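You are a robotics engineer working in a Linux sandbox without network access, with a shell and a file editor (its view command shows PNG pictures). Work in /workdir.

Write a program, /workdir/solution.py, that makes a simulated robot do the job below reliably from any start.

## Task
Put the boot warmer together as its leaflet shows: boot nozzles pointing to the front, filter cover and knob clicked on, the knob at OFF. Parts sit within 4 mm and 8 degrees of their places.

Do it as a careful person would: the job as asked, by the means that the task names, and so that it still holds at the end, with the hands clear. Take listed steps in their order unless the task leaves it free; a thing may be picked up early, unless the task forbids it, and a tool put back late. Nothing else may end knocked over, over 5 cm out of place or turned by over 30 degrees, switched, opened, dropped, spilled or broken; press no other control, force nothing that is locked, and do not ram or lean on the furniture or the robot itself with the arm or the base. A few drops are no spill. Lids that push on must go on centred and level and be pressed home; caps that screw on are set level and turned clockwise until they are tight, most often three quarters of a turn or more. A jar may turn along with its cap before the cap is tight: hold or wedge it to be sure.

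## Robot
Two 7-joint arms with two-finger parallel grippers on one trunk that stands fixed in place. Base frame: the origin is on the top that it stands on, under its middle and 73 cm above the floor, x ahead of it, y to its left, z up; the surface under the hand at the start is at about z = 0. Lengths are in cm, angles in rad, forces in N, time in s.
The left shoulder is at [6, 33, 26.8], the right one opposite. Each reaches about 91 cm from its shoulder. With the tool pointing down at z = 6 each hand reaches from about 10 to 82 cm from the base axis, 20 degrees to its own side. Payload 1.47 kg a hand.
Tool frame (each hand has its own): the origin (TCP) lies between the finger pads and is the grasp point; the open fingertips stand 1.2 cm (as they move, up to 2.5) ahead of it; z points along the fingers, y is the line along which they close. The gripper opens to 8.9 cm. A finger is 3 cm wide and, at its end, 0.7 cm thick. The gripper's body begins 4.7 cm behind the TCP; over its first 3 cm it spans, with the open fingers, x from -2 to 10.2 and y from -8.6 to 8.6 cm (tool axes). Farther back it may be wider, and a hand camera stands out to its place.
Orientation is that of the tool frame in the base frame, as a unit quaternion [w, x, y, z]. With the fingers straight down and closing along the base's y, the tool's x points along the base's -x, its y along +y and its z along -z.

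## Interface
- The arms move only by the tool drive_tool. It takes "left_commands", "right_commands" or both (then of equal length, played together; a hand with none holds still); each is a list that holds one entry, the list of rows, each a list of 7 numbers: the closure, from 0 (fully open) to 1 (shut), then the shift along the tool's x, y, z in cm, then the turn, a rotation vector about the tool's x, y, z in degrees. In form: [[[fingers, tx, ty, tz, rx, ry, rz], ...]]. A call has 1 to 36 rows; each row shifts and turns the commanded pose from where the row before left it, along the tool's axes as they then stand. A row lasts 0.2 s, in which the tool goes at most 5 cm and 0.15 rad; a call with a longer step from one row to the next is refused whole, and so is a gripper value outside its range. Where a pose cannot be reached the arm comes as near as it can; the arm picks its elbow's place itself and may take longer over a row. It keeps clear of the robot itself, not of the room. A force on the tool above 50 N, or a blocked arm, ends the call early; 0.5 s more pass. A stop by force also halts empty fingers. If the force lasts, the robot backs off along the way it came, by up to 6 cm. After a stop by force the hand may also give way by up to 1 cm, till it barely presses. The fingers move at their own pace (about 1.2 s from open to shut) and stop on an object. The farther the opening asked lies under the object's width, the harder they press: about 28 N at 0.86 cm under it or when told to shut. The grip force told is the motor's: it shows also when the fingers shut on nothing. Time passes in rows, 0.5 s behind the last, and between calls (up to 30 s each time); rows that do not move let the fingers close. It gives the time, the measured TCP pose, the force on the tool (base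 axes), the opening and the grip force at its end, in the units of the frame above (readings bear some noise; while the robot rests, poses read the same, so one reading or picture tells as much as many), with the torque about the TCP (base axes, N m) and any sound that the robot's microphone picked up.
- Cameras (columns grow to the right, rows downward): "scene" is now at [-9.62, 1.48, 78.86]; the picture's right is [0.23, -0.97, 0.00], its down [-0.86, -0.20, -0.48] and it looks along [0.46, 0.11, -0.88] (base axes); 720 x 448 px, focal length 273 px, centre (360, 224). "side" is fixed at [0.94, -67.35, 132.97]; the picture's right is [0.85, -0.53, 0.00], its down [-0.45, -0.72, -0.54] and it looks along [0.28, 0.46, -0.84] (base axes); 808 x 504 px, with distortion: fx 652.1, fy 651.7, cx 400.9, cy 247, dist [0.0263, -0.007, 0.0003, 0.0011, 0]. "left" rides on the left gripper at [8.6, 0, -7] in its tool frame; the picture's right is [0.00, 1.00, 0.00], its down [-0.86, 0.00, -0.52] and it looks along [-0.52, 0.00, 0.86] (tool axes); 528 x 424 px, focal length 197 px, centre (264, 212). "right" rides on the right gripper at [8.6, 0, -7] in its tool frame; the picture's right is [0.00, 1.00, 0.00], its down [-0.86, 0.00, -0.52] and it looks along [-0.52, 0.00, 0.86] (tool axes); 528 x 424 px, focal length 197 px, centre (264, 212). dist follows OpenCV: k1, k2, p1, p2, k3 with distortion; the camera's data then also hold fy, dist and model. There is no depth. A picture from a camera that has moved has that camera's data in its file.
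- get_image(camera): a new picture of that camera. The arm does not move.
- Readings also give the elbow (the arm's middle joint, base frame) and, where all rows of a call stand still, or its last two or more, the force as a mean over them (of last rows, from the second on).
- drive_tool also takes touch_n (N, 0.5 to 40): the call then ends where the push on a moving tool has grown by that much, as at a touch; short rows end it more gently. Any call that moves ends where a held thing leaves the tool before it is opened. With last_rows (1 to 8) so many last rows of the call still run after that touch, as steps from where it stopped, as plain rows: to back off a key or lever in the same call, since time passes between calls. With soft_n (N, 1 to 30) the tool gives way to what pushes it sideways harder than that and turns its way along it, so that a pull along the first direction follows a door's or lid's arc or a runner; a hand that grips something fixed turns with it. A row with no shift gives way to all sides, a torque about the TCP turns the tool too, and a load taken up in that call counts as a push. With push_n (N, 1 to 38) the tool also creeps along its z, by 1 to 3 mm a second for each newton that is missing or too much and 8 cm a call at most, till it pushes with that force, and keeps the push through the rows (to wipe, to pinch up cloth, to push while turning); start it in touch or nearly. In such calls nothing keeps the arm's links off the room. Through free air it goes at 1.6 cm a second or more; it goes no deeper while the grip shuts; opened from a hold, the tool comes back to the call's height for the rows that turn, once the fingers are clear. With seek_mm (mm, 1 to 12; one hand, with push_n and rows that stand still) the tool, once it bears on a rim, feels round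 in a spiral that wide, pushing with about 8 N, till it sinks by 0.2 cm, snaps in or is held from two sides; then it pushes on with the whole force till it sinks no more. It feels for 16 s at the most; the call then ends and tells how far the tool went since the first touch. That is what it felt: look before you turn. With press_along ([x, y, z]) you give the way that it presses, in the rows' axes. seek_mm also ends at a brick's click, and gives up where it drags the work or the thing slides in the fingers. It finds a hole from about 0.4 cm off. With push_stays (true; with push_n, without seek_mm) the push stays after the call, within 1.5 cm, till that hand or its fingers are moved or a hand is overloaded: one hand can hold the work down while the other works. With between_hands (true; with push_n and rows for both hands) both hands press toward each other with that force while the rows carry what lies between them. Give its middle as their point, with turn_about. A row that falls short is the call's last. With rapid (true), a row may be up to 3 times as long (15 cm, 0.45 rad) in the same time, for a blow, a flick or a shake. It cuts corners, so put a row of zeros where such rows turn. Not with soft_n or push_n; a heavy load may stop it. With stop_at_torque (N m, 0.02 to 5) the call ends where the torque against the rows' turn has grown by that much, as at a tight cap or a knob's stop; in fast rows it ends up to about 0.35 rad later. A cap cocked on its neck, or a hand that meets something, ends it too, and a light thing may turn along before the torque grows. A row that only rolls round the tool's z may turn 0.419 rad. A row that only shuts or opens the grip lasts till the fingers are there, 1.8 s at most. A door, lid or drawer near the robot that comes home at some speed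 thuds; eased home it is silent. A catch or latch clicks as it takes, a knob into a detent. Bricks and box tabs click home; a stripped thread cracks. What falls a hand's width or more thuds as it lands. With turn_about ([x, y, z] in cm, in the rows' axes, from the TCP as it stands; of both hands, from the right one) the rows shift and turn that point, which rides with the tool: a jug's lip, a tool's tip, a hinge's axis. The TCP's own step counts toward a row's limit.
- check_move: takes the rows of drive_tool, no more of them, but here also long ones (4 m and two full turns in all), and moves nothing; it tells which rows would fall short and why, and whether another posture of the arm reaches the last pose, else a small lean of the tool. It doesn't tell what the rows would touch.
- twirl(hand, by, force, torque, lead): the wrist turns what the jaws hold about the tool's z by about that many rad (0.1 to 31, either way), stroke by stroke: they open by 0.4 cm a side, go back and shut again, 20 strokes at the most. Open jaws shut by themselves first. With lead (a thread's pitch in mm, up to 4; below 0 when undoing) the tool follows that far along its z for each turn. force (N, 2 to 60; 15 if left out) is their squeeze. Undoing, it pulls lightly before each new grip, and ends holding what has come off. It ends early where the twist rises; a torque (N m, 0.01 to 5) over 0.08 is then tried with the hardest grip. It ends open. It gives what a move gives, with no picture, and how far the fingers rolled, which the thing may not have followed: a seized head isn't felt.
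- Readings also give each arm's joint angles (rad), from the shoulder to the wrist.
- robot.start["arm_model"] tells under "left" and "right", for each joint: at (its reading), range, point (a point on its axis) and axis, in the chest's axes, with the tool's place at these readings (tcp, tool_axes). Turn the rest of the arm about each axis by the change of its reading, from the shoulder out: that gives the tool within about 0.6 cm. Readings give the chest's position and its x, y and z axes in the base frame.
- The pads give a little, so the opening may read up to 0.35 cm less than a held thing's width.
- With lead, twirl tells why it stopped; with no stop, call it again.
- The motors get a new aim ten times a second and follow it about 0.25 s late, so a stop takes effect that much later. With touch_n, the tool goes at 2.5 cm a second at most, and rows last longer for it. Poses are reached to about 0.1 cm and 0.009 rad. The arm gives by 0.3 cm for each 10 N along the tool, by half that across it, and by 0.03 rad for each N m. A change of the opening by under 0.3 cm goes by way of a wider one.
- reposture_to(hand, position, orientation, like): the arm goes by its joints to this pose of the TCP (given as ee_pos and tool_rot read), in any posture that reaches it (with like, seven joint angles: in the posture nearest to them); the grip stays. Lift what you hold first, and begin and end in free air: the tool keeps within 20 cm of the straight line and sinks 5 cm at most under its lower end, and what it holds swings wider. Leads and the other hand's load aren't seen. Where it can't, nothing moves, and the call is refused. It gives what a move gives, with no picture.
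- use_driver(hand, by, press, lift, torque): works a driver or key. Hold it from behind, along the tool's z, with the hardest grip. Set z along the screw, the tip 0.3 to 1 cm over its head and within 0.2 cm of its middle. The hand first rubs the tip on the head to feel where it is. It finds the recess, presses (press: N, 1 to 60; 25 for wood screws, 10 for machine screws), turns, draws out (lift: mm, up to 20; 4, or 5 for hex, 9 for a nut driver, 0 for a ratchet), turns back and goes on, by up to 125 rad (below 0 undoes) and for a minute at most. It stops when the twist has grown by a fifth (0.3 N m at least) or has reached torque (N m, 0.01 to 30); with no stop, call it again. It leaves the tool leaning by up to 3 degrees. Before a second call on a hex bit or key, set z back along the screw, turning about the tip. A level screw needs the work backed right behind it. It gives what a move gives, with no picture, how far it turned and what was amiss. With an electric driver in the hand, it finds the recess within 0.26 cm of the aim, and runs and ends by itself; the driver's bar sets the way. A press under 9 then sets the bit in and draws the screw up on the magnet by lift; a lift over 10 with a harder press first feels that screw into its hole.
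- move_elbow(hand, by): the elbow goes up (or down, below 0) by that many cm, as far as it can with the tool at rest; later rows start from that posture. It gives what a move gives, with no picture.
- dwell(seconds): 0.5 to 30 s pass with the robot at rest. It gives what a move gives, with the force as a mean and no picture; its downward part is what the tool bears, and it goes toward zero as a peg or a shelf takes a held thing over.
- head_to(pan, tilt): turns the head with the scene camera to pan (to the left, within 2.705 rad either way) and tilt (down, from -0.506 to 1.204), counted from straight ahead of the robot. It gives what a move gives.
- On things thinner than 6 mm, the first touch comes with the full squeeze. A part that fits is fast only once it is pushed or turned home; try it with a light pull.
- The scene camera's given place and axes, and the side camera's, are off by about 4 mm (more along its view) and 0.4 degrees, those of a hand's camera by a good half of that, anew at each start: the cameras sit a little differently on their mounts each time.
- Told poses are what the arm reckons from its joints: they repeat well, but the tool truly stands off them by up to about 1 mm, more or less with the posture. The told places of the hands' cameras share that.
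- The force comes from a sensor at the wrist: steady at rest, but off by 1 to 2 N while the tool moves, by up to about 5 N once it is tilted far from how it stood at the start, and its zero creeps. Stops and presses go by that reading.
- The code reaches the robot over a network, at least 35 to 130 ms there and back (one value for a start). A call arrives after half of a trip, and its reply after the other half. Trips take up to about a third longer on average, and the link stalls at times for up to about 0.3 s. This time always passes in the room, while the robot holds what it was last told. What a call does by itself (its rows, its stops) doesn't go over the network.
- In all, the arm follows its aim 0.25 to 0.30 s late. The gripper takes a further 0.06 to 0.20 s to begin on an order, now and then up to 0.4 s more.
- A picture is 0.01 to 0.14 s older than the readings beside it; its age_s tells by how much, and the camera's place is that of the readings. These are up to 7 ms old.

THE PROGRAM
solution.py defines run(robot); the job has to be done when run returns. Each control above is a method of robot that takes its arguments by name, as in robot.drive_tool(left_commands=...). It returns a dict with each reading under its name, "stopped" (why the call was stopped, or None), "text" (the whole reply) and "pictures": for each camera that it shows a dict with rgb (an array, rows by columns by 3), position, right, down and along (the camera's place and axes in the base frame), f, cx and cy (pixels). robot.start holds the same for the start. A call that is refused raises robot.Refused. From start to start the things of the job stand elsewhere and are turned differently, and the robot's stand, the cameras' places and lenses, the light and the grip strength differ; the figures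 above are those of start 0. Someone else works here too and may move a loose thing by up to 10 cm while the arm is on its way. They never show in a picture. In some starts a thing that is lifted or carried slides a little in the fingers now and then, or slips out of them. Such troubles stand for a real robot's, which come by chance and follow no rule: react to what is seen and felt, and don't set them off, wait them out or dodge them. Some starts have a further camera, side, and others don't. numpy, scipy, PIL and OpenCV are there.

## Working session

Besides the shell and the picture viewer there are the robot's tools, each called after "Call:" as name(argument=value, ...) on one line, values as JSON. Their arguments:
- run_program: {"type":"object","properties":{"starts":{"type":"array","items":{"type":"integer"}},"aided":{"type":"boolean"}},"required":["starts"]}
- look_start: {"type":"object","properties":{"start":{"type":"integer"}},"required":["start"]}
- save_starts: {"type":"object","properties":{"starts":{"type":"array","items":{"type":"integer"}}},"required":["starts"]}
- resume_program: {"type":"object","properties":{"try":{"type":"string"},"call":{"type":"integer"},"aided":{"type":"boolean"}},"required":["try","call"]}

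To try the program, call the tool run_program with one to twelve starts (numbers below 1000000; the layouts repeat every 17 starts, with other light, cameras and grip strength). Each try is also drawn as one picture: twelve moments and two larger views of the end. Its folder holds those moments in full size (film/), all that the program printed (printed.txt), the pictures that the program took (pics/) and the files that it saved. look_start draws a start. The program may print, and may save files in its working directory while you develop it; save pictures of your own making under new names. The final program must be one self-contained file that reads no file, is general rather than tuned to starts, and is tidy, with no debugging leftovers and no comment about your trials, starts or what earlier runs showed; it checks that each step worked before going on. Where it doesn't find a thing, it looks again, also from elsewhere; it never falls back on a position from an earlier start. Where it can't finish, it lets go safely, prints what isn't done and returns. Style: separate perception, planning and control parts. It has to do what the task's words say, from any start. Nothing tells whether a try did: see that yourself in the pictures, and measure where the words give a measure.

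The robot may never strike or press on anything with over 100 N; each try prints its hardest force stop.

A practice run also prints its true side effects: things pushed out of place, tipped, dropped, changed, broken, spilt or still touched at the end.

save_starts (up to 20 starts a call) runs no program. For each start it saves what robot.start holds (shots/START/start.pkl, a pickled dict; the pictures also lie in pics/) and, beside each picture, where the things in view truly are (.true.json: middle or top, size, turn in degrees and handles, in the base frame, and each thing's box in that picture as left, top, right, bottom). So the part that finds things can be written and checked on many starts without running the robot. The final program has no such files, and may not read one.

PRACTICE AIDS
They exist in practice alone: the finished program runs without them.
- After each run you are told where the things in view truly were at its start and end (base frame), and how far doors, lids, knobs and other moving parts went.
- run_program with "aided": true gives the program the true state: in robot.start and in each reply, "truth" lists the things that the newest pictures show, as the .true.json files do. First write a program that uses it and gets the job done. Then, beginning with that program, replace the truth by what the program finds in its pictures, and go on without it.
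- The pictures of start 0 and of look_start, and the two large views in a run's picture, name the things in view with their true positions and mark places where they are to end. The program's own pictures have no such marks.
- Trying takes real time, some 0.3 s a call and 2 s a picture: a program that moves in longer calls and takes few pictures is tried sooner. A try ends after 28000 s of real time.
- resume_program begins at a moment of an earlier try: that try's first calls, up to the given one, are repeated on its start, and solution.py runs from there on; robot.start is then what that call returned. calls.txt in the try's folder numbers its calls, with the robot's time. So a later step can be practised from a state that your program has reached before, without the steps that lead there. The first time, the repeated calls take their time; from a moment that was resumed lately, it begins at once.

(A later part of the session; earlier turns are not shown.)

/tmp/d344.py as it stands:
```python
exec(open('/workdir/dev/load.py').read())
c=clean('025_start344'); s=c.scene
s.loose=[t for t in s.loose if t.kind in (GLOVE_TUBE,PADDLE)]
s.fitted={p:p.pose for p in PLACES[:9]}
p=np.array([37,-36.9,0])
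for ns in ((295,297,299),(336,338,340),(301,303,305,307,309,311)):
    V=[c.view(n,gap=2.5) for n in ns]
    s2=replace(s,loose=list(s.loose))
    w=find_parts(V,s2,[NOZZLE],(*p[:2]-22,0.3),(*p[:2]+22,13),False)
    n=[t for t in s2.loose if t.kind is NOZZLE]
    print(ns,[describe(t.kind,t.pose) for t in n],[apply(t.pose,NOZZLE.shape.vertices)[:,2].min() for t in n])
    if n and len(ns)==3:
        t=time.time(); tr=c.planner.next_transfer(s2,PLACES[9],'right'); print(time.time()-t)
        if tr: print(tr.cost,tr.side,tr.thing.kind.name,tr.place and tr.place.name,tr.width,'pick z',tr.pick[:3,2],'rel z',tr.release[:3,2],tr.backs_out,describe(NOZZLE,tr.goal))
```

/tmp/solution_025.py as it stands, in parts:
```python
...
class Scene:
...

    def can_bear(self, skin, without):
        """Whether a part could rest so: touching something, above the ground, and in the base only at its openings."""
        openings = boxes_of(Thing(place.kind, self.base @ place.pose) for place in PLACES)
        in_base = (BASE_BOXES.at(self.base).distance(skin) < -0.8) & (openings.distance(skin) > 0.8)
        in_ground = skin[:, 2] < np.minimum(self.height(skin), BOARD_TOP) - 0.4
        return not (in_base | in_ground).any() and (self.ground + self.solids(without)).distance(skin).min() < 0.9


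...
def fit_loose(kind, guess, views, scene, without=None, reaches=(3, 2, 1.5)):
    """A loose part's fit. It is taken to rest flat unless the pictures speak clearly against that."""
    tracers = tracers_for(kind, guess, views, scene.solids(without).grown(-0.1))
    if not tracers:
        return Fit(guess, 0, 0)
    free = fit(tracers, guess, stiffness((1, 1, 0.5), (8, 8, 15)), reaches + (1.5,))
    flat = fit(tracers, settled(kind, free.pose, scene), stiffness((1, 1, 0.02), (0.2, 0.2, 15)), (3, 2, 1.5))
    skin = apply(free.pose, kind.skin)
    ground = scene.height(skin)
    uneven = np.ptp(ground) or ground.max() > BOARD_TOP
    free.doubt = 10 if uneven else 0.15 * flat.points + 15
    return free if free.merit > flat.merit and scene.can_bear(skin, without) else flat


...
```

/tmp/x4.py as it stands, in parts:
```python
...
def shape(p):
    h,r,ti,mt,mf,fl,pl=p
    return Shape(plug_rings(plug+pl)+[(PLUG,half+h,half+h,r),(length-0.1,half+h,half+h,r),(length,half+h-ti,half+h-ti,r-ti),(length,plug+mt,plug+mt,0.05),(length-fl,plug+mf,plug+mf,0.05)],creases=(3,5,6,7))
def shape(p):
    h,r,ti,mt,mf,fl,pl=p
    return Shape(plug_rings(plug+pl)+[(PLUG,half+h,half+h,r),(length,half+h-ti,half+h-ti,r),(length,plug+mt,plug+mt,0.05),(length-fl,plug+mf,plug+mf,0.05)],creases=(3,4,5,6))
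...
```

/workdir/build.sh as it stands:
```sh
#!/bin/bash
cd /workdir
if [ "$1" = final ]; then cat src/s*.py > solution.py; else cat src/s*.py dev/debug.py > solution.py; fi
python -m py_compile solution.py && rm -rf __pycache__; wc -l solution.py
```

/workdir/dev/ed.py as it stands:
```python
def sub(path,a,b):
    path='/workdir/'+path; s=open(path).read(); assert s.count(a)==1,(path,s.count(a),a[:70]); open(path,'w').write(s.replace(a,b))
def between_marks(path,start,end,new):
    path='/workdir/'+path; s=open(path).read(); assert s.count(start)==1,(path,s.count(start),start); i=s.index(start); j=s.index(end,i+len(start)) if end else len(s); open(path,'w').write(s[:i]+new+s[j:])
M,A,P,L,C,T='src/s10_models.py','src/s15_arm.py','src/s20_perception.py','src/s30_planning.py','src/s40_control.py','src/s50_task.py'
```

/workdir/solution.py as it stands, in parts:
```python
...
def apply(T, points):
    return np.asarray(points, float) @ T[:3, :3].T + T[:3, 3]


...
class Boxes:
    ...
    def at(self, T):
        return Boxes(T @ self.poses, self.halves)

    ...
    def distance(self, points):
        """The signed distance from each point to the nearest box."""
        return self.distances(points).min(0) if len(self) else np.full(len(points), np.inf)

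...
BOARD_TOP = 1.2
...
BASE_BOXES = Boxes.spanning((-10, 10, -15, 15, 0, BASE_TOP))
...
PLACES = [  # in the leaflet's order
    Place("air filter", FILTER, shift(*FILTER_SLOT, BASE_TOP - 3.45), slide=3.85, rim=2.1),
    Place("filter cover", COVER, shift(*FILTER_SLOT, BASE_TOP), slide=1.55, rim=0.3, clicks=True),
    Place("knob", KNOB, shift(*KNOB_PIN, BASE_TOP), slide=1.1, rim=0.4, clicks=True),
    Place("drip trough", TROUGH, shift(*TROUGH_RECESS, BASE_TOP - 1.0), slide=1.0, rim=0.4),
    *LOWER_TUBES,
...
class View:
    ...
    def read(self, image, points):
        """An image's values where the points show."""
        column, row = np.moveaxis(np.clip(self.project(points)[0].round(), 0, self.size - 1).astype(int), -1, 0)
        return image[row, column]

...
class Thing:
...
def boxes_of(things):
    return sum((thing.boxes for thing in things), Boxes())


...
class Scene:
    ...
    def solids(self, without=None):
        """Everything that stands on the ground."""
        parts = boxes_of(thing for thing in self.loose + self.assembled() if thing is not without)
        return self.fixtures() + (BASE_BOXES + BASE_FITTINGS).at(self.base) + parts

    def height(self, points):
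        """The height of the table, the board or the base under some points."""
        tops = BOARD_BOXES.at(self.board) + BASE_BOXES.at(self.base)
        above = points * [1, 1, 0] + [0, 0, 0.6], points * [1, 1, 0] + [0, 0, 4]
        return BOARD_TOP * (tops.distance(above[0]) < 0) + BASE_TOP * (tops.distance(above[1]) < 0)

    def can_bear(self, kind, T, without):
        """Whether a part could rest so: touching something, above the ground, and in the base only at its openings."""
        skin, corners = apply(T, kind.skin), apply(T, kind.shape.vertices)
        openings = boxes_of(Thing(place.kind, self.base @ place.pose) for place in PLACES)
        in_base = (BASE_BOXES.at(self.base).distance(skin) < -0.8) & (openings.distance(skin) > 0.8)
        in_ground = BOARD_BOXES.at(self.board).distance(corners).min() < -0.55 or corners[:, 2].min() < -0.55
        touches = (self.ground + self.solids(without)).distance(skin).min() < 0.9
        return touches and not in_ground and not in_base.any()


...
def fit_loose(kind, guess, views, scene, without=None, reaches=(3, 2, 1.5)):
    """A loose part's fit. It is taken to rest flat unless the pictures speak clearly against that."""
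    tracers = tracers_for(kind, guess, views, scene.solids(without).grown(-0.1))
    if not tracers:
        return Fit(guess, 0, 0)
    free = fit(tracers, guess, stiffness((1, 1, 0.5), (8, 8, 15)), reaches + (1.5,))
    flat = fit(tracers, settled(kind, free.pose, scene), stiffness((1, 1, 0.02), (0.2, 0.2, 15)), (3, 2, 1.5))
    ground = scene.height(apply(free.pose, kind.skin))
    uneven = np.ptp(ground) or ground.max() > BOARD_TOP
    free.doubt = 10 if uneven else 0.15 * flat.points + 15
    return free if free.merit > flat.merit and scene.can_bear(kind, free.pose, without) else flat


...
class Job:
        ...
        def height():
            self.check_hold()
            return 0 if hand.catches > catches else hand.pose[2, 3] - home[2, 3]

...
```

```bash
cd /workdir && cp /tmp/src_025/* src/ && cat > /tmp/e.py <<'E'
exec(open('/workdir/dev/ed.py').read())
sub(P,'''    def can_bear(self, skin, without):
        """Whether a part could rest so: touching something, above the ground, and in the base only at its openings."""
        openings = boxes_of(Thing(place.kind, self.base @ place.pose) for place in PLACES)
        in_base = (BASE_BOXES.at(self.base).distance(skin) < -0.8) & (openings.distance(skin) > 0.8)
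        in_ground = skin[:, 2] < np.minimum(self.height(skin), BOARD_TOP) - 0.4
        return not (in_base | in_ground).any() and (self.ground + self.solids(without)).distance(skin).min() < 0.9
''','''    def can_bear(self, kind, T, without):
        """Whether a part could rest so: touching something, above the ground, and in the base only at its openings."""
        skin, openings = apply(T, kind.skin), boxes_of(Thing(place.kind, self.base @ place.pose) for place in PLACES)
        in_base = ((BASE_BOXES.at(self.base).distance(skin) < -0.8) & (openings.distance(skin) > 0.8)).any()
        in_ground = all((points[:, 2] < np.minimum(self.height(points), BOARD_TOP) - 0.4).any()
                        for points in (skin, apply(T, kind.shape.vertices)))
        return not (in_base or in_ground) and (self.ground + self.solids(without)).distance(skin).min() < 0.9
''')
sub(P,'''    skin = apply(free.pose, kind.skin)
    ground = scene.height(skin)
''','''    ground = scene.height(apply(free.pose, kind.skin))
''')
sub(P,'''    return free if free.merit > flat.merit and scene.can_bear(skin, without) else flat
''','''    evident = len(tracers) > 2 and free.quality > 0.55
    return free if free.merit > flat.merit and (evident or scene.can_bear(kind, free.pose, without)) else flat
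''')
E
python /tmp/e.py && ./build.sh final && diff /tmp/solution_025.py solution.py; awk 'length>120' solution.py | wc -l; OMP_NUM_THREADS=1 python /tmp/d344.py
```

```text
2640 solution.py
1050c1050
<     def can_bear(self, skin, without):
---
>     def can_bear(self, kind, T, without):
1052,1055c1052,1056
<         openings = boxes_of(Thing(place.kind, self.base @ place.pose) for place in PLACES)
<         in_base = (BASE_BOXES.at(self.base).distance(skin) < -0.8) & (openings.distance(skin) > 0.8)
<         in_ground = skin[:, 2] < np.minimum(self.height(skin), BOARD_TOP) - 0.4
<         return not (in_base | in_ground).any() and (self.ground + self.solids(without)).distance(skin).min() < 0.9
---
>         skin, openings = apply(T, kind.skin), boxes_of(Thing(place.kind, self.base @ place.pose) for place in PLACES)
>         in_base = ((BASE_BOXES.at(self.base).distance(skin) < -0.8) & (openings.distance(skin) > 0.8)).any()
>         in_ground = all((points[:, 2] < np.minimum(self.height(points), BOARD_TOP) - 0.4).any()
>                         for points in (skin, apply(T, kind.shape.vertices)))
>         return not (in_base or in_ground) and (self.ground + self.solids(without)).distance(skin).min() < 0.9
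1211,1212c1212
<     skin = apply(free.pose, kind.skin)
<     ground = scene.height(skin)
---
>     ground = scene.height(apply(free.pose, kind.skin))
1215c1215,1216
<     return free if free.merit > flat.merit and scene.can_bear(skin, without) else flat
---
>     evident = len(tracers) > 2 and free.quality > 0.55
>     return free if free.merit > flat.merit and (evident or scene.can_bear(kind, free.pose, without)) else flat
0
(295, 297, 299) ['boot nozzle [ 36.9 -36.8   3.7] yaw -1 z [-0.78  0.03  0.62]'] [np.float64(1.1317417306092667)]
15.49101185798645
4.31007254211297 right boot nozzle None 4.6 pick z [-0.14 -0.   -0.99] rel z [-0.17  0.17 -0.97] False boot nozzle [ 51.9 -50.    2.2] yaw -45 z [-0.51  0.51  0.7 ]
(336, 338, 340) ['boot nozzle [ 37.  -36.8   3.7] yaw -2 z [-0.78  0.03  0.62]'] [np.float64(1.1089038937855498)]
14.698406219482422
4.301208570925539 right boot nozzle None 4.6 pick z [-0.14  0.   -0.99] rel z [-0.17  0.17 -0.97] False boot nozzle [ 51.9 -50.    2.2] yaw -45 z [-0.51  0.51  0.7 ]
(301, 303, 305, 307, 309, 311) ['boot nozzle [ 36.9 -36.8   3.8] yaw -1 z [-0.79  0.03  0.62]'] [np.float64(1.2023414078756405)]
```

Call:
run_program(starts=[344,352,353,354,355,356,357,358,359,360,361,362], aided=false)

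```text
start 344: the program ran to its end; ended at 736 s after 389 calls; force stops 0; side effects: none; picture: runs/028_start344/film.png
truly, at the start (base frame, cm): boot tube middle [35.2, 30.1, 6.6], turned -61.0 degrees; boot tube middle [48.1, -14.6, 6.6], turned -81.0 degrees; boot tube middle [48.9, 14.3, 6.6], turned 131.0 degrees; boot tube middle [31.6, -23.5, 6.6], turned -23.0 degrees; boot nozzle middle [38.0, 41.0, 4.7], turned -90.0 degrees; glove tube middle [21.9, 39.9, 6.0], turned -123.0 degrees; glove paddle middle [18.1, 16.7, 4.8], turned -54.0 degrees; boot nozzle middle [38.0, -37.0, 4.7], turned -90.0 degrees; glove tube middle [46.7, -33.4, 6.0], turned -117.0 degrees; glove paddle middle [53.2, -25.4, 6.0], turned -120.0 degrees; air filter middle [27.4, 36.5, 3.7], turned -90.0 degrees; drip trough middle [18.0, -23.1, 2.1], turned 163.0 degrees; filter cover middle [27.5, 20.5, 2.3], turned -178.0 degrees; timer knob middle [29.6, -39.4, 2.2], turned -117.0 degrees; boot warmer base middle [34.4, 2.0, 5.3], turned -90.0 degrees; boot warmer board middle [37.9, 2.0, 1.4], turned -90.0 degrees
truly, at the end (base frame, cm): boot tube middle [40.9, 7.2, 20.0], turned -90.0 degrees; boot tube middle [41.0, 7.2, 11.4], turned -90.0 degrees; boot tube middle [41.0, -3.2, 11.4], turned 90.0 degrees; boot tube middle [41.0, -3.1, 20.0], turned 0.0 degrees; boot nozzle middle [39.0, 7.2, 26.7], turned -90.0 degrees; glove tube middle [35.4, -10.2, 10.8], turned 90.0 degrees; glove paddle middle [35.4, -10.1, 18.2], turned -91.0 degrees; boot nozzle middle [39.0, -3.1, 26.7], turned -90.0 degrees; glove tube middle [35.4, 14.2, 10.8], turned -90.0 degrees; glove paddle middle [35.4, 14.2, 18.2], turned -90.0 degrees; air filter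 middle [34.0, 6.2, 7.3], turned -90.0 degrees; drip trough middle [27.6, 1.9, 8.4], turned 90.0 degrees; filter cover middle [33.9, 6.2, 9.3], turned 91.0 degrees; timer knob middle [33.9, -3.2, 9.2], turned -90.0 degrees; ball holder middle [10.9, -68.0, 1.3], turned -90.0 degrees; dryer ball middle [28.2, -61.1, 2.6], turned -176.0 degrees
The boot warmer is put together.

start 352: the program ran to its end; ended at 1086 s after 544 calls; force stops 0; side effects: none; picture: runs/028_start352/film.png
truly, at the start (base frame, cm): boot tube middle [49.5, 20.8, 6.6], turned 31.0 degrees; boot tube middle [47.2, -61.7, 6.6], turned 170.0 degrees; boot tube middle [10.6, -6.2, 2.1], turned 112.0 degrees; boot tube middle [50.5, -29.7, 6.6], turned 97.0 degrees; boot nozzle middle [38.0, 21.0, 4.7], turned -90.0 degrees; glove tube middle [22.0, 21.0, 6.0], turned 170.0 degrees; glove paddle middle [34.3, 6.0, 6.0], turned -168.0 degrees; boot nozzle middle [38.0, -57.0, 4.7], turned -90.0 degrees; glove tube middle [33.3, -37.0, 6.0], turned -67.0 degrees; glove paddle middle [16.8, -27.8, 4.8], turned -89.0 degrees; air filter middle [27.4, 16.5, 3.7], turned -90.0 degrees; drip trough middle [17.6, -50.9, 2.1], turned 15.0 degrees; filter cover middle [27.4, 5.0, 2.3], turned -90.0 degrees; timer knob middle [26.7, -59.2, 2.2], turned -65.0 degrees; boot warmer base middle [34.4, -18.0, 5.3], turned -90.0 degrees; boot warmer board middle [37.9, -18.0, 1.4], turned -90.0 degrees
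truly, at the end (base frame, cm): boot tube middle [41.0, -12.8, 20.0], turned 0.0 degrees; boot tube middle [41.0, -23.2, 11.4], turned 180.0 degrees; boot tube middle [41.0, -23.2, 20.0], turned 90.0 degrees; boot tube middle [41.0, -12.8, 11.4], turned 89.0 degrees; boot nozzle middle [39.1, -12.8, 26.7], turned -90.0 degrees; glove tube middle [35.4, -30.2, 10.8], turned 89.0 degrees; glove paddle middle [35.5, -5.8, 18.2], turned -90.0 degrees; boot nozzle middle [39.1, -23.2, 26.7], turned -90.0 degrees; glove tube middle [35.4, -5.8, 10.8], turned 0.0 degrees; glove paddle middle [35.4, -30.2, 18.2], turned 89.0 degrees; air filter middle [33.8, -13.8, 7.3], turned -90.0 degrees; drip trough middle [27.7, -18.0, 8.4], turned 90.0 degrees; filter cover middle [33.9, -13.8, 9.3], turned -90.0 degrees; timer knob middle [33.9, -23.2, 9.2], turned -90.0 degrees
Setback: the timer knob isn't as it was.
Setback: the right hand didn't get through: stopped (right hand): the held thing left the tool; the commanded pose is now the measured one.
Setback: the boot nozzle isn't as it was.
The boot warmer is put together.

start 353: the program ran to its end; ended at 770 s after 424 calls; force stops 0; side effects: none; picture: runs/028_start353/film.png
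truly, at the start (base frame, cm): boot tube middle [48.4, 26.4, 6.6], turned 170.0 degrees; boot tube middle [49.2, 0.4, 6.6], turned -134.0 degrees; boot tube middle [49.7, 49.7, 6.6], turned 160.0 degrees; boot tube middle [49.3, -14.5, 6.6], turned 167.0 degrees; boot nozzle middle [38.0, 51.0, 4.7], turned -90.0 degrees; glove tube middle [18.4, 32.4, 4.8], turned -11.0 degrees; glove paddle middle [42.7, 43.7, 6.0], turned -94.0 degrees; boot nozzle middle [38.0, -27.0, 4.7], turned -90.0 degrees; glove tube middle [18.8, 11.5, 4.8], turned -132.0 degrees; glove paddle middle [17.0, -1.5, 4.8], turned 11.0 degrees; air filter middle [27.4, 46.5, 3.7], turned -90.0 degrees; drip trough middle [18.7, -18.6, 2.1], turned -162.0 degrees; filter cover middle [27.4, 35.0, 2.3], turned -90.0 degrees; timer knob middle [28.9, -31.1, 2.2], turned 50.0 degrees; boot warmer base middle [34.4, 12.0, 5.3], turned -90.0 degrees; boot warmer board middle [37.9, 12.0, 1.4], turned -90.0 degrees
truly, at the end (base frame, cm): boot tube middle [40.7, 16.5, 11.4], turned 179.0 degrees; boot tube middle [40.6, 6.0, 11.4], turned -91.0 degrees; boot tube middle [40.7, 16.5, 20.0], turned 89.0 degrees; boot tube middle [40.6, 6.0, 20.0], turned 179.0 degrees; boot nozzle middle [38.8, 16.5, 26.7], turned -91.0 degrees; glove tube middle [35.0, -0.9, 10.8], turned -91.0 degrees; glove paddle middle [35.1, 23.5, 18.2], turned -91.0 degrees; boot nozzle middle [38.7, 6.0, 26.7], turned -91.0 degrees; glove tube middle [35.1, 23.5, 10.8], turned -1.0 degrees; glove paddle middle [35.0, -0.8, 18.2], turned 89.0 degrees; air filter middle [33.6, 15.5, 7.3], turned -90.0 degrees; drip trough middle [27.2, 11.4, 8.4], turned -90.0 degrees; filter cover middle [33.6, 15.5, 9.3], turned 90.0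 degrees; timer knob middle [33.5, 6.1, 9.2], turned -91.0 degrees; ball holder middle [10.9, -58.0, 1.3], turned -90.0 degrees; dryer ball middle [28.7, -59.7, 2.6], turned 137.0 degrees
Setback: the knob isn't in its place.
The boot warmer is put together.

start 354: the program ran to its end; ended at 630 s after 356 calls; force stops 0; side effects: none; picture: runs/028_start354/film.png
truly, at the start (base frame, cm): boot tube middle [18.2, 25.4, 5.4], turned 141.0 degrees; boot tube middle [18.0, -18.2, 5.4], turned -92.0 degrees; boot tube middle [48.8, 9.5, 6.6], turned 65.0 degrees; boot tube middle [49.5, -0.2, 6.6], turned -7.0 degrees; boot nozzle middle [38.0, 41.0, 4.7], turned -90.0 degrees; glove tube middle [42.5, 31.7, 6.0], turned 170.0 degrees; glove paddle middle [56.9, 37.4, 4.8], turned 53.0 degrees; boot nozzle middle [38.0, -37.0, 4.7], turned -90.0 degrees; glove tube middle [55.8, -31.9, 4.8], turned -82.0 degrees; glove paddle middle [50.1, -22.1, 6.0], turned 85.0 degrees; air filter middle [27.4, 36.5, 3.7], turned -90.0 degrees; drip trough middle [26.7, -25.3, 2.4], turned -90.0 degrees; filter cover middle [27.4, 25.0, 2.3], turned -90.0 degrees; timer knob middle [26.7, -41.0, 2.2], turned 47.0 degrees; boot warmer leaflet middle [64.7, 2.0, 13.3], turned -90.0 degrees; boot warmer base middle [34.4, 2.0, 5.3], turned -90.0 degrees
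truly, at the end (base frame, cm): boot tube middle [40.9, -3.2, 20.0], turned -180.0 degrees; boot tube middle [41.0, 7.2, 20.0], turned -89.0 degrees; boot tube middle [41.0, -3.2, 11.4], turned 90.0 degrees; boot tube middle [41.0, 7.2, 11.4], turned 1.0 degrees; boot nozzle middle [39.0, -3.1, 26.7], turned -90.0 degrees; glove tube middle [35.4, 14.2, 10.8], turned -180.0 degrees; glove paddle middle [35.4, -10.2, 18.2], turned -90.0 degrees; boot nozzle middle [39.1, 7.2, 26.7], turned -89.0 degrees; glove tube middle [35.4, -10.2, 10.8], turned -90.0 degrees; glove paddle middle [35.4, 14.1, 18.2], turned 90.0 degrees; air filter middle [33.9, 6.2, 7.3], turned -90.0 degrees; drip trough middle [27.6, 1.9, 8.4], turned -90.0 degrees; filter cover middle [33.9, 6.2, 9.3], turned -90.0 degrees; timer knob middle [33.9, -3.2, 9.2], turned -90.0 degrees; ball holder middle [10.9, -68.0, 1.3], turned -90.0 degrees; dryer ball middle [28.2, -61.1, 2.6], turned -176.0 degrees
The boot warmer is put together.

start 355: the program ran to its end; ended at 966 s after 507 calls; force stops 0; side effects: none; picture: runs/028_start355/film.png
truly, at the start (base frame, cm): boot tube middle [34.9, 39.7, 5.4], turned 5.0 degrees; boot tube middle [18.4, -43.7, 5.4], turned 121.0 degrees; boot tube middle [49.5, -6.8, 6.6], turned 83.0 degrees; boot tube middle [35.1, -55.5, 5.4], turned -169.0 degrees; boot nozzle middle [38.0, 31.0, 4.7], turned -90.0 degrees; glove tube middle [17.2, 19.9, 4.8], turned -154.0 degrees; glove paddle middle [63.6, 16.1, 1.3], turned 102.0 degrees; boot nozzle middle [38.0, -47.0, 4.7], turned -90.0 degrees; glove tube middle [16.4, -26.9, 1.5], turned 124.0 degrees; glove paddle middle [47.2, -38.4, 6.0], turned -81.0 degrees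; air filter middle [27.4, 26.5, 3.7], turned -90.0 degrees; drip trough middle [26.7, -35.3, 2.4], turned -90.0 degrees; filter cover middle [27.4, 15.0, 2.3], turned -90.0 degrees; timer knob middle [29.5, -49.3, 2.2], turned 151.0 degrees; boot warmer base middle [34.4, -8.0, 5.3], turned -90.0 degrees; boot warmer board middle [37.9, -8.0, 1.4], turned -90.0 degrees
truly, at the end (base frame, cm): boot tube middle [41.0, -2.8, 20.0], turned -90.0 degrees; boot tube middle [41.0, -13.2, 20.0], turned 180.0 degrees; boot tube middle [41.0, -2.8, 11.4], turned 90.0 degrees; boot tube middle [41.0, -13.2, 11.4], turned -90.0 degrees; boot nozzle middle [39.1, -13.2, 26.7], turned -90.0 degrees; glove tube middle [35.4, 4.2, 10.8], turned 89.0 degrees; glove paddle middle [35.5, -20.2, 18.2], turned 90.0 degrees; boot nozzle middle [39.1, -2.7, 26.7], turned -90.0 degrees; glove tube middle [35.4, -20.2, 10.8], turned 90.0 degrees; glove paddle middle [35.4, 4.1, 18.2], turned -91.0 degrees; air filter middle [33.9, -3.8, 7.3], turned -90.0 degrees; drip trough middle [27.6, -7.9, 8.4], turned 90.0 degrees; filter cover middle [33.9, -3.8, 9.3], turned -90.0 degrees; timer knob middle [33.9, -13.2, 9.2], turned -90.0 degrees; dryer ball middle [28.2, -71.1, 2.6], turned -176.0 degrees; ball holder middle [10.9, -78.0, 1.3], turned -90.0 degrees
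The boot warmer is put together.

start 356: the program ran to its end; ended at 714 s after 399 calls; force stops 0; side effects: none; picture: runs/028_start356/film.png
truly, at the start (base frame, cm): boot tube middle [50.5, 11.6, 6.6], turned -69.0 degrees; boot tube middle [48.6, -45.5, 6.6], turned -179.0 degrees; boot tube middle [50.1, 34.0, 6.6], turned 71.0 degrees; boot tube middle [47.5, -26.5, 6.6], turned 61.0 degrees; boot nozzle middle [38.0, 36.0, 4.7], turned -90.0 degrees; glove tube middle [34.5, 43.5, 4.8], turned -48.0 degrees; glove paddle middle [23.7, 39.1, 6.0], turned -121.0 degrees; boot nozzle middle [38.0, -42.0, 4.7], turned -90.0 degrees; glove tube middle [33.3, -50.6, 4.8], turned -50.0 degrees; glove paddle middle [35.7, -34.8, 6.0], turned -145.0 degrees; air filter middle [27.4, 31.5, 3.7], turned -90.0 degrees; drip trough middle [17.8, -37.1, 1.2], turned -93.0 degrees; filter cover middle [25.5, 19.5, 2.3], turned 40.0 degrees; timer knob middle [26.7, -44.2, 2.2], turned -65.0 degrees; boot warmer base middle [34.4, -3.0, 5.3], turned -90.0 degrees; boot warmer board middle [37.9, -3.0, 1.4], turned -90.0 degrees
truly, at the end (base frame, cm): boot tube middle [41.1, 2.1, 20.0], turned -90.0 degrees; boot tube middle [41.0, -8.2, 11.4], turned -90.0 degrees; boot tube middle [41.0, -8.2, 20.0], turned 0.0 degrees; boot tube middle [41.0, 2.2, 11.4], turned 90.0 degrees; boot nozzle middle [39.2, 2.1, 26.7], turned -90.0 degrees; glove tube middle [35.4, -15.2, 10.8], turned -180.0 degrees; glove paddle middle [35.4, -15.2, 18.2], turned 90.0 degrees; boot nozzle middle [39.1, -8.2, 26.7], turned -90.0 degrees; glove tube middle [35.4, 9.2, 10.8], turned 90.0 degrees; glove paddle middle [35.4, 9.1, 18.2], turned -90.0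 degrees; air filter middle [34.0, 1.2, 7.3], turned -90.0 degrees; drip trough middle [27.6, -2.9, 8.4], turned 90.0 degrees; filter cover middle [33.9, 1.2, 9.3], turned 90.0 degrees; timer knob middle [33.9, -8.2, 9.2], turned -89.0 degrees; dryer ball middle [28.2, -66.1, 2.6], turned -176.0 degrees; ball holder middle [10.9, -73.0, 1.3], turned -90.0 degrees
The boot warmer is put together.

start 357: the program ran to its end; ended at 935 s after 491 calls; force stops 0; side effects: none; picture: runs/028_start357/film.png
truly, at the start (base frame, cm): boot tube middle [35.3, 55.4, 2.1], turned 162.0 degrees; boot tube middle [46.5, -18.3, 6.6], turned 61.0 degrees; boot tube middle [52.1, 31.8, 6.6], turned -54.0 degrees; boot tube middle [46.8, -32.4, 6.6], turned -164.0 degrees; boot nozzle middle [38.0, 41.0, 4.7], turned -90.0 degrees; glove tube middle [34.1, 28.6, 6.0], turned 112.0 degrees; glove paddle middle [32.8, 21.3, 6.0], turned -61.0 degrees; boot nozzle middle [38.0, -37.0, 4.7], turned -90.0 degrees; glove tube middle [57.8, -22.5, 4.8], turned 78.0 degrees; glove paddle middle [64.7, -36.8, 1.3], turned -103.0 degrees; air filter middle [27.4, 36.5, 3.7], turned -90.0 degrees; drip trough middle [22.5, -26.5, 2.4], turned -34.0 degrees; filter cover middle [27.4, 25.0, 2.3], turned -90.0 degrees; timer knob middle [26.7, -39.2, 2.2], turned -65.0 degrees; boot warmer base middle [34.4, 2.0, 5.3], turned -90.0 degrees; boot warmer board middle [37.9, 2.0, 1.4], turned -90.0 degrees
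truly, at the end (base frame, cm): boot tube middle [41.0, -3.2, 20.0], turned 0.0 degrees; boot tube middle [41.0, 7.1, 11.4], turned 90.0 degrees; boot tube middle [41.1, 7.1, 20.0], turned -90.0 degrees; boot tube middle [41.0, -3.2, 11.4], turned -90.0 degrees; boot nozzle middle [39.2, 7.1, 26.7], turned -90.0 degrees; glove tube middle [35.4, 14.1, 10.8], turned -179.0 degrees; glove paddle middle [35.4, 14.1, 18.2], turned -89.0 degrees; boot nozzle middle [39.0, -3.2, 26.7], turned -90.0 degrees; glove tube middle [35.4, -10.2, 10.8], turned 90.0 degrees; glove paddle middle [35.4, -10.2, 18.2], turned -91.0 degrees; air filter middle [33.9, 6.2, 7.3], turned -90.0 degrees; drip trough middle [27.6, 2.0, 8.4], turned 90.0 degrees; filter cover middle [33.9, 6.2, 9.3], turned -90.0 degrees; timer knob middle [33.9, -3.2, 9.2], turned -89.0 degrees; ball holder middle [10.9, -68.0, 1.3], turned -90.0 degrees; dryer ball middle [28.2, -61.1, 2.6], turned -176.0 degrees
The boot warmer is put together.

start 358: the program ran to its end; ended at 668 s after 364 calls; force stops 0; side effects: none; picture: runs/028_start358/film.png
truly, at the start (base frame, cm): boot tube middle [49.5, -5.6, 6.6], turned -174.0 degrees; boot tube middle [36.3, -61.5, 2.1], turned -2.0 degrees; boot tube middle [48.5, 13.2, 6.6], turned -26.0 degrees; boot tube middle [48.8, -29.5, 6.6], turned 31.0 degrees; boot nozzle middle [38.0, 31.0, 4.7], turned -90.0 degrees; glove tube middle [36.1, 10.9, 6.0], turned -157.0 degrees; glove paddle middle [29.3, 37.5, 4.8], turned 32.0 degrees; boot nozzle middle [38.0, -47.0, 4.7], turned -90.0 degrees; glove tube middle [18.8, -27.7, 4.8], turned -51.0 degrees; glove paddle middle [49.9, -18.8, 6.0], turned 61.0 degrees; air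 filter middle [27.4, 26.5, 3.7], turned -90.0 degrees; drip trough middle [21.6, -38.5, 2.4], turned -148.0 degrees; filter cover middle [28.9, 15.1, 2.3], turned -113.0 degrees; timer knob middle [27.8, -51.0, 2.2], turned 120.0 degrees; boot warmer base middle [34.4, -8.0, 5.3], turned -90.0 degrees; boot warmer leaflet middle [64.7, -8.0, 13.3], turned -90.0 degrees
truly, at the end (base frame, cm): boot tube middle [41.0, -2.8, 11.4], turned -180.0 degrees; boot tube middle [41.0, -13.2, 20.0], turned 179.0 degrees; boot tube middle [41.0, -2.8, 20.0], turned 1.0 degrees; boot tube middle [41.0, -13.2, 11.4], turned 89.0 degrees; boot nozzle middle [39.1, -13.2, 26.7], turned -91.0 degrees; glove tube middle [35.4, 4.2, 10.8], turned -90.0 degrees; glove paddle middle [35.4, 4.2, 18.2], turned 90.0 degrees; boot nozzle middle [39.1, -2.9, 26.7], turned -89.0 degrees; glove tube middle [35.4, -20.2, 10.8], turned 180.0 degrees; glove paddle middle [35.4, -20.2, 18.2], turned 90.0 degrees; air filter middle [34.0, -3.7, 7.3], turned -90.0 degrees; drip trough middle [27.6, -7.9, 8.4], turned -90.0 degrees; filter cover middle [33.9, -3.8, 9.3], turned -90.0 degrees; timer knob middle [33.9, -13.2, 9.2], turned -90.0 degrees; dryer ball middle [28.2, -71.1, 2.6], turned -176.0 degrees; ball holder middle [10.9, -78.0, 1.3], turned -90.0 degrees
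The boot warmer is put together.

start 359: the program ran to its end; ended at 687 s after 389 calls; force stops 0; side effects: none; picture: runs/028_start359/film.png
truly, at the start (base frame, cm): boot tube middle [57.8, 34.2, 5.4], turned -13.0 degrees; boot tube middle [19.0, -9.0, 5.4], turned -152.0 degrees; boot tube middle [48.6, 23.7, 6.6], turned -70.0 degrees; boot tube middle [38.3, -45.6, 5.4], turned -18.0 degrees; boot nozzle middle [38.0, 41.0, 4.7], turned -90.0 degrees; glove tube middle [50.6, 14.6, 6.0], turned 92.0 degrees; glove paddle middle [17.2, 25.7, 4.8], turned 117.0 degrees; boot nozzle middle [38.0, -37.0, 4.7], turned -90.0 degrees; glove tube middle [19.5, -23.9, 4.8], turned 98.0 degrees; glove paddle middle [44.4, -17.9, 6.0], turned -48.0 degrees; air filter middle [27.4, 36.5, 3.7], turned -90.0 degrees; drip trough middle [26.7, -25.3, 2.4], turned -90.0 degrees; filter cover middle [27.6, 23.4, 2.3], turned -141.0 degrees; timer knob middle [26.7, -39.2, 2.2], turned -65.0 degrees; boot warmer base middle [34.4, 2.0, 5.3], turned -90.0 degrees; boot warmer leaflet middle [64.7, 2.0, 13.3], turned -90.0 degrees
truly, at the end (base frame, cm): boot tube middle [41.0, -3.2, 11.4], turned -90.0 degrees; boot tube middle [41.0, -3.2, 20.0], turned 180.0 degrees; boot tube middle [41.0, 7.2, 11.4], turned -90.0 degrees; boot tube middle [41.0, 7.2, 20.0], turned 91.0 degrees; boot nozzle middle [39.0, -3.3, 26.7], turned -90.0 degrees; glove tube middle [35.4, 14.2, 10.8], turned 90.0 degrees; glove paddle middle [35.4, -10.2, 18.2], turned 90.0 degrees; boot nozzle middle [39.1, 7.1, 26.7], turned -90.0 degrees; glove tube middle [35.4, -10.2, 10.8], turned 0.0 degrees; glove paddle middle [35.4, 14.2, 18.2], turned 90.0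 degrees; air filter middle [34.0, 6.3, 7.3], turned -90.0 degrees; drip trough middle [27.6, 2.0, 8.4], turned -90.0 degrees; filter cover middle [33.9, 6.2, 9.3], turned 90.0 degrees; timer knob middle [33.9, -3.2, 9.2], turned -91.0 degrees; ball holder middle [10.9, -68.0, 1.3], turned -90.0 degrees; dryer ball middle [28.2, -61.1, 2.6], turned -176.0 degrees
The boot warmer is put together.

start 360: the program ran to its end; ended at 987 s after 502 calls; force stops 0; side effects: none; picture: runs/028_start360/film.png
truly, at the start (base frame, cm): boot tube middle [45.9, 38.2, 6.6], turned -15.0 degrees; boot tube middle [34.4, -20.0, 6.6], turned -79.0 degrees; boot tube middle [62.6, 47.7, 2.1], turned 106.0 degrees; boot tube middle [27.2, -35.9, 5.4], turned 152.0 degrees; boot nozzle middle [38.0, 51.0, 4.7], turned -90.0 degrees; glove paddle middle [18.7, 36.5, 4.8], turned 77.0 degrees; boot nozzle middle [38.0, -27.0, 4.7], turned -90.0 degrees; glove tube middle [51.7, -2.9, 6.0], turned 82.0 degrees; glove paddle middle [60.5, -22.9, 1.3], turned -98.0 degrees; air filter middle [27.4, 46.5, 3.7], turned -90.0 degrees; drip trough middle [19.4, -3.8, 1.9], turned -84.0 degrees; filter cover middle [27.4, 35.0, 2.3], turned -90.0 degrees; timer knob middle [25.8, -27.9, 2.2], turned 112.0 degrees; dryer ball middle [36.0, -55.2, 2.6], turned -35.0 degrees; dryer ball middle [28.2, -51.1, 2.6], turned -176.0 degrees; dryer ball middle [28.7, -59.7, 2.6], turned 137.0 degrees
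truly, at the end (base frame, cm): boot tube middle [41.0, 17.3, 11.4], turned 0.0 degrees; boot tube middle [41.0, 6.8, 11.4], turned -90.0 degrees; boot tube middle [41.0, 6.8, 20.0], turned 180.0 degrees; boot tube middle [41.0, 17.3, 20.0], turned 90.0 degrees; boot nozzle middle [39.1, 17.3, 26.7], turned -90.0 degrees; glove tube middle [35.4, -0.2, 10.8], turned 90.0 degrees; glove paddle middle [35.4, 24.2, 18.2], turned 91.0 degrees; boot nozzle middle [39.0, 6.8, 26.7], turned -90.0 degrees; glove tube middle [35.4, 24.2, 10.8], turned -89.0 degrees; glove paddle middle [35.4, -0.1, 18.2], turned -90.0 degrees; air filter middle [33.9, 16.2, 7.3], turned -90.0 degrees; drip trough middle [27.6, 12.0, 8.4], turned -90.0 degrees; filter cover middle [33.9, 16.2, 9.3], turned 90.0 degrees; timer knob middle [33.9, 6.8, 9.2], turned -90.0 degrees; ball holder middle [10.9, -58.0, 1.3], turned -90.0 degrees; dryer ball middle [28.7, -59.7, 2.6], turned 137.0 degrees
The boot warmer is put together.

start 361: the program ran to its end; ended at 777 s after 408 calls; force stops 0; side effects: none; picture: runs/028_start361/film.png
truly, at the start (base frame, cm): boot tube middle [35.2, 30.1, 6.6], turned -61.0 degrees; boot tube middle [48.1, -14.6, 6.6], turned -81.0 degrees; boot tube middle [48.9, 14.3, 6.6], turned 131.0 degrees; boot tube middle [31.6, -23.5, 6.6], turned -23.0 degrees; boot nozzle middle [38.0, 41.0, 4.7], turned -90.0 degrees; glove tube middle [21.9, 39.9, 6.0], turned -123.0 degrees; glove paddle middle [18.1, 16.7, 4.8], turned -55.0 degrees; boot nozzle middle [38.0, -37.0, 4.7], turned -90.0 degrees; glove tube middle [46.7, -33.4, 6.0], turned -117.0 degrees; glove paddle middle [53.2, -25.4, 6.0], turned -121.0 degrees;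 air filter middle [27.4, 36.5, 3.7], turned -90.0 degrees; drip trough middle [18.0, -23.2, 2.1], turned 163.0 degrees; filter cover middle [27.5, 20.5, 2.3], turned -178.0 degrees; timer knob middle [29.6, -39.4, 2.2], turned -117.0 degrees; boot warmer base middle [34.4, 2.0, 5.3], turned -90.0 degrees; boot warmer board middle [37.9, 2.0, 1.4], turned -90.0 degrees
truly, at the end (base frame, cm): boot tube middle [41.0, 7.2, 20.0], turned -88.0 degrees; boot tube middle [41.0, 7.2, 11.4], turned -89.0 degrees; boot tube middle [41.0, -3.2, 11.4], turned 90.0 degrees; boot tube middle [40.9, -3.1, 20.0], turned 0.0 degrees; boot nozzle middle [39.1, 7.1, 26.7], turned -86.0 degrees; glove tube middle [35.4, -10.2, 10.8], turned 90.0 degrees; glove paddle middle [35.5, -10.2, 18.2], turned -90.0 degrees; boot nozzle middle [39.0, -3.1, 26.7], turned -90.0 degrees; glove tube middle [35.4, 14.2, 10.8], turned -90.0 degrees; glove paddle middle [35.4, 14.2, 18.2], turned -90.0 degrees; air filter middle [33.9, 6.2, 7.3], turned -90.0 degrees; drip trough middle [27.7, 1.9, 8.4], turned 90.0 degrees; filter cover middle [33.9, 6.2, 9.3], turned 90.0 degrees; timer knob middle [33.9, -3.2, 9.2], turned -91.0 degrees; ball holder middle [10.9, -68.0, 1.3], turned -90.0 degrees; dryer ball middle [28.2, -61.1, 2.6], turned -176.0 degrees
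The boot warmer is put together.

start 362: the program ran to its end; ended at 736 s after 381 calls; force stops 0; side effects: none; picture: runs/028_start362/film.png
truly, at the start (base frame, cm): boot tube middle [50.1, 32.0, 6.6], turned 72.0 degrees; boot tube middle [48.7, -20.4, 6.6], turned 29.0 degrees; boot tube middle [49.5, 2.9, 6.6], turned -157.0 degrees; boot tube middle [57.0, -34.1, 5.4], turned -93.0 degrees; boot nozzle middle [38.0, 31.0, 4.7], turned -90.0 degrees; glove tube middle [17.5, 9.8, 4.8], turned 59.0 degrees; glove paddle middle [19.3, 2.6, 4.8], turned -52.0 degrees; boot nozzle middle [38.0, -47.0, 4.7], turned -90.0 degrees; glove tube middle [16.7, -24.9, 4.8], turned -146.0 degrees; glove paddle middle [18.2, -44.7, 4.8], turned 89.0 degrees; air filter middle [29.0, 24.7, 3.7], turned -136.0 degrees; drip trough middle [25.3, -34.1, 2.4], turned -171.0 degrees; filter cover middle [28.6, 12.7, 2.3], turned 114.0 degrees; timer knob middle [26.7, -49.2, 2.2], turned -65.0 degrees; boot warmer base middle [34.4, -8.0, 5.3], turned -90.0 degrees; boot warmer board middle [37.9, -8.0, 1.4], turned -90.0 degrees
truly, at the end (base frame, cm): boot tube middle [41.0, -13.1, 20.0], turned -1.0 degrees; boot tube middle [41.0, -2.8, 11.4], turned 90.0 degrees; boot tube middle [41.0, -13.2, 11.4], turned 180.0 degrees; boot tube middle [41.0, -2.8, 20.0], turned -90.0 degrees; boot nozzle middle [39.2, -2.8, 26.7], turned -90.0 degrees; glove tube middle [35.4, 4.2, 10.8], turned 91.0 degrees; glove paddle middle [35.5, 4.3, 18.2], turned -89.0 degrees; boot nozzle middle [39.0, -13.1, 26.7], turned -91.0 degrees; glove tube middle [35.4, -20.2, 10.8], turned 90.0 degrees; glove paddle middle [35.4, -20.2, 18.2], turned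 90.0 degrees; air filter middle [33.9, -3.7, 7.3], turned -90.0 degrees; drip trough middle [27.6, -8.0, 8.4], turned -90.0 degrees; filter cover middle [33.9, -3.8, 9.3], turned 90.0 degrees; timer knob middle [33.9, -13.2, 9.2], turned -90.0 degrees; dryer ball middle [28.2, -71.1, 2.6], turned -176.0 degrees; ball holder middle [10.9, -78.0, 1.3], turned -90.0 degrees
Setback: the drip trough isn't as it was.
The boot warmer is put together.
```

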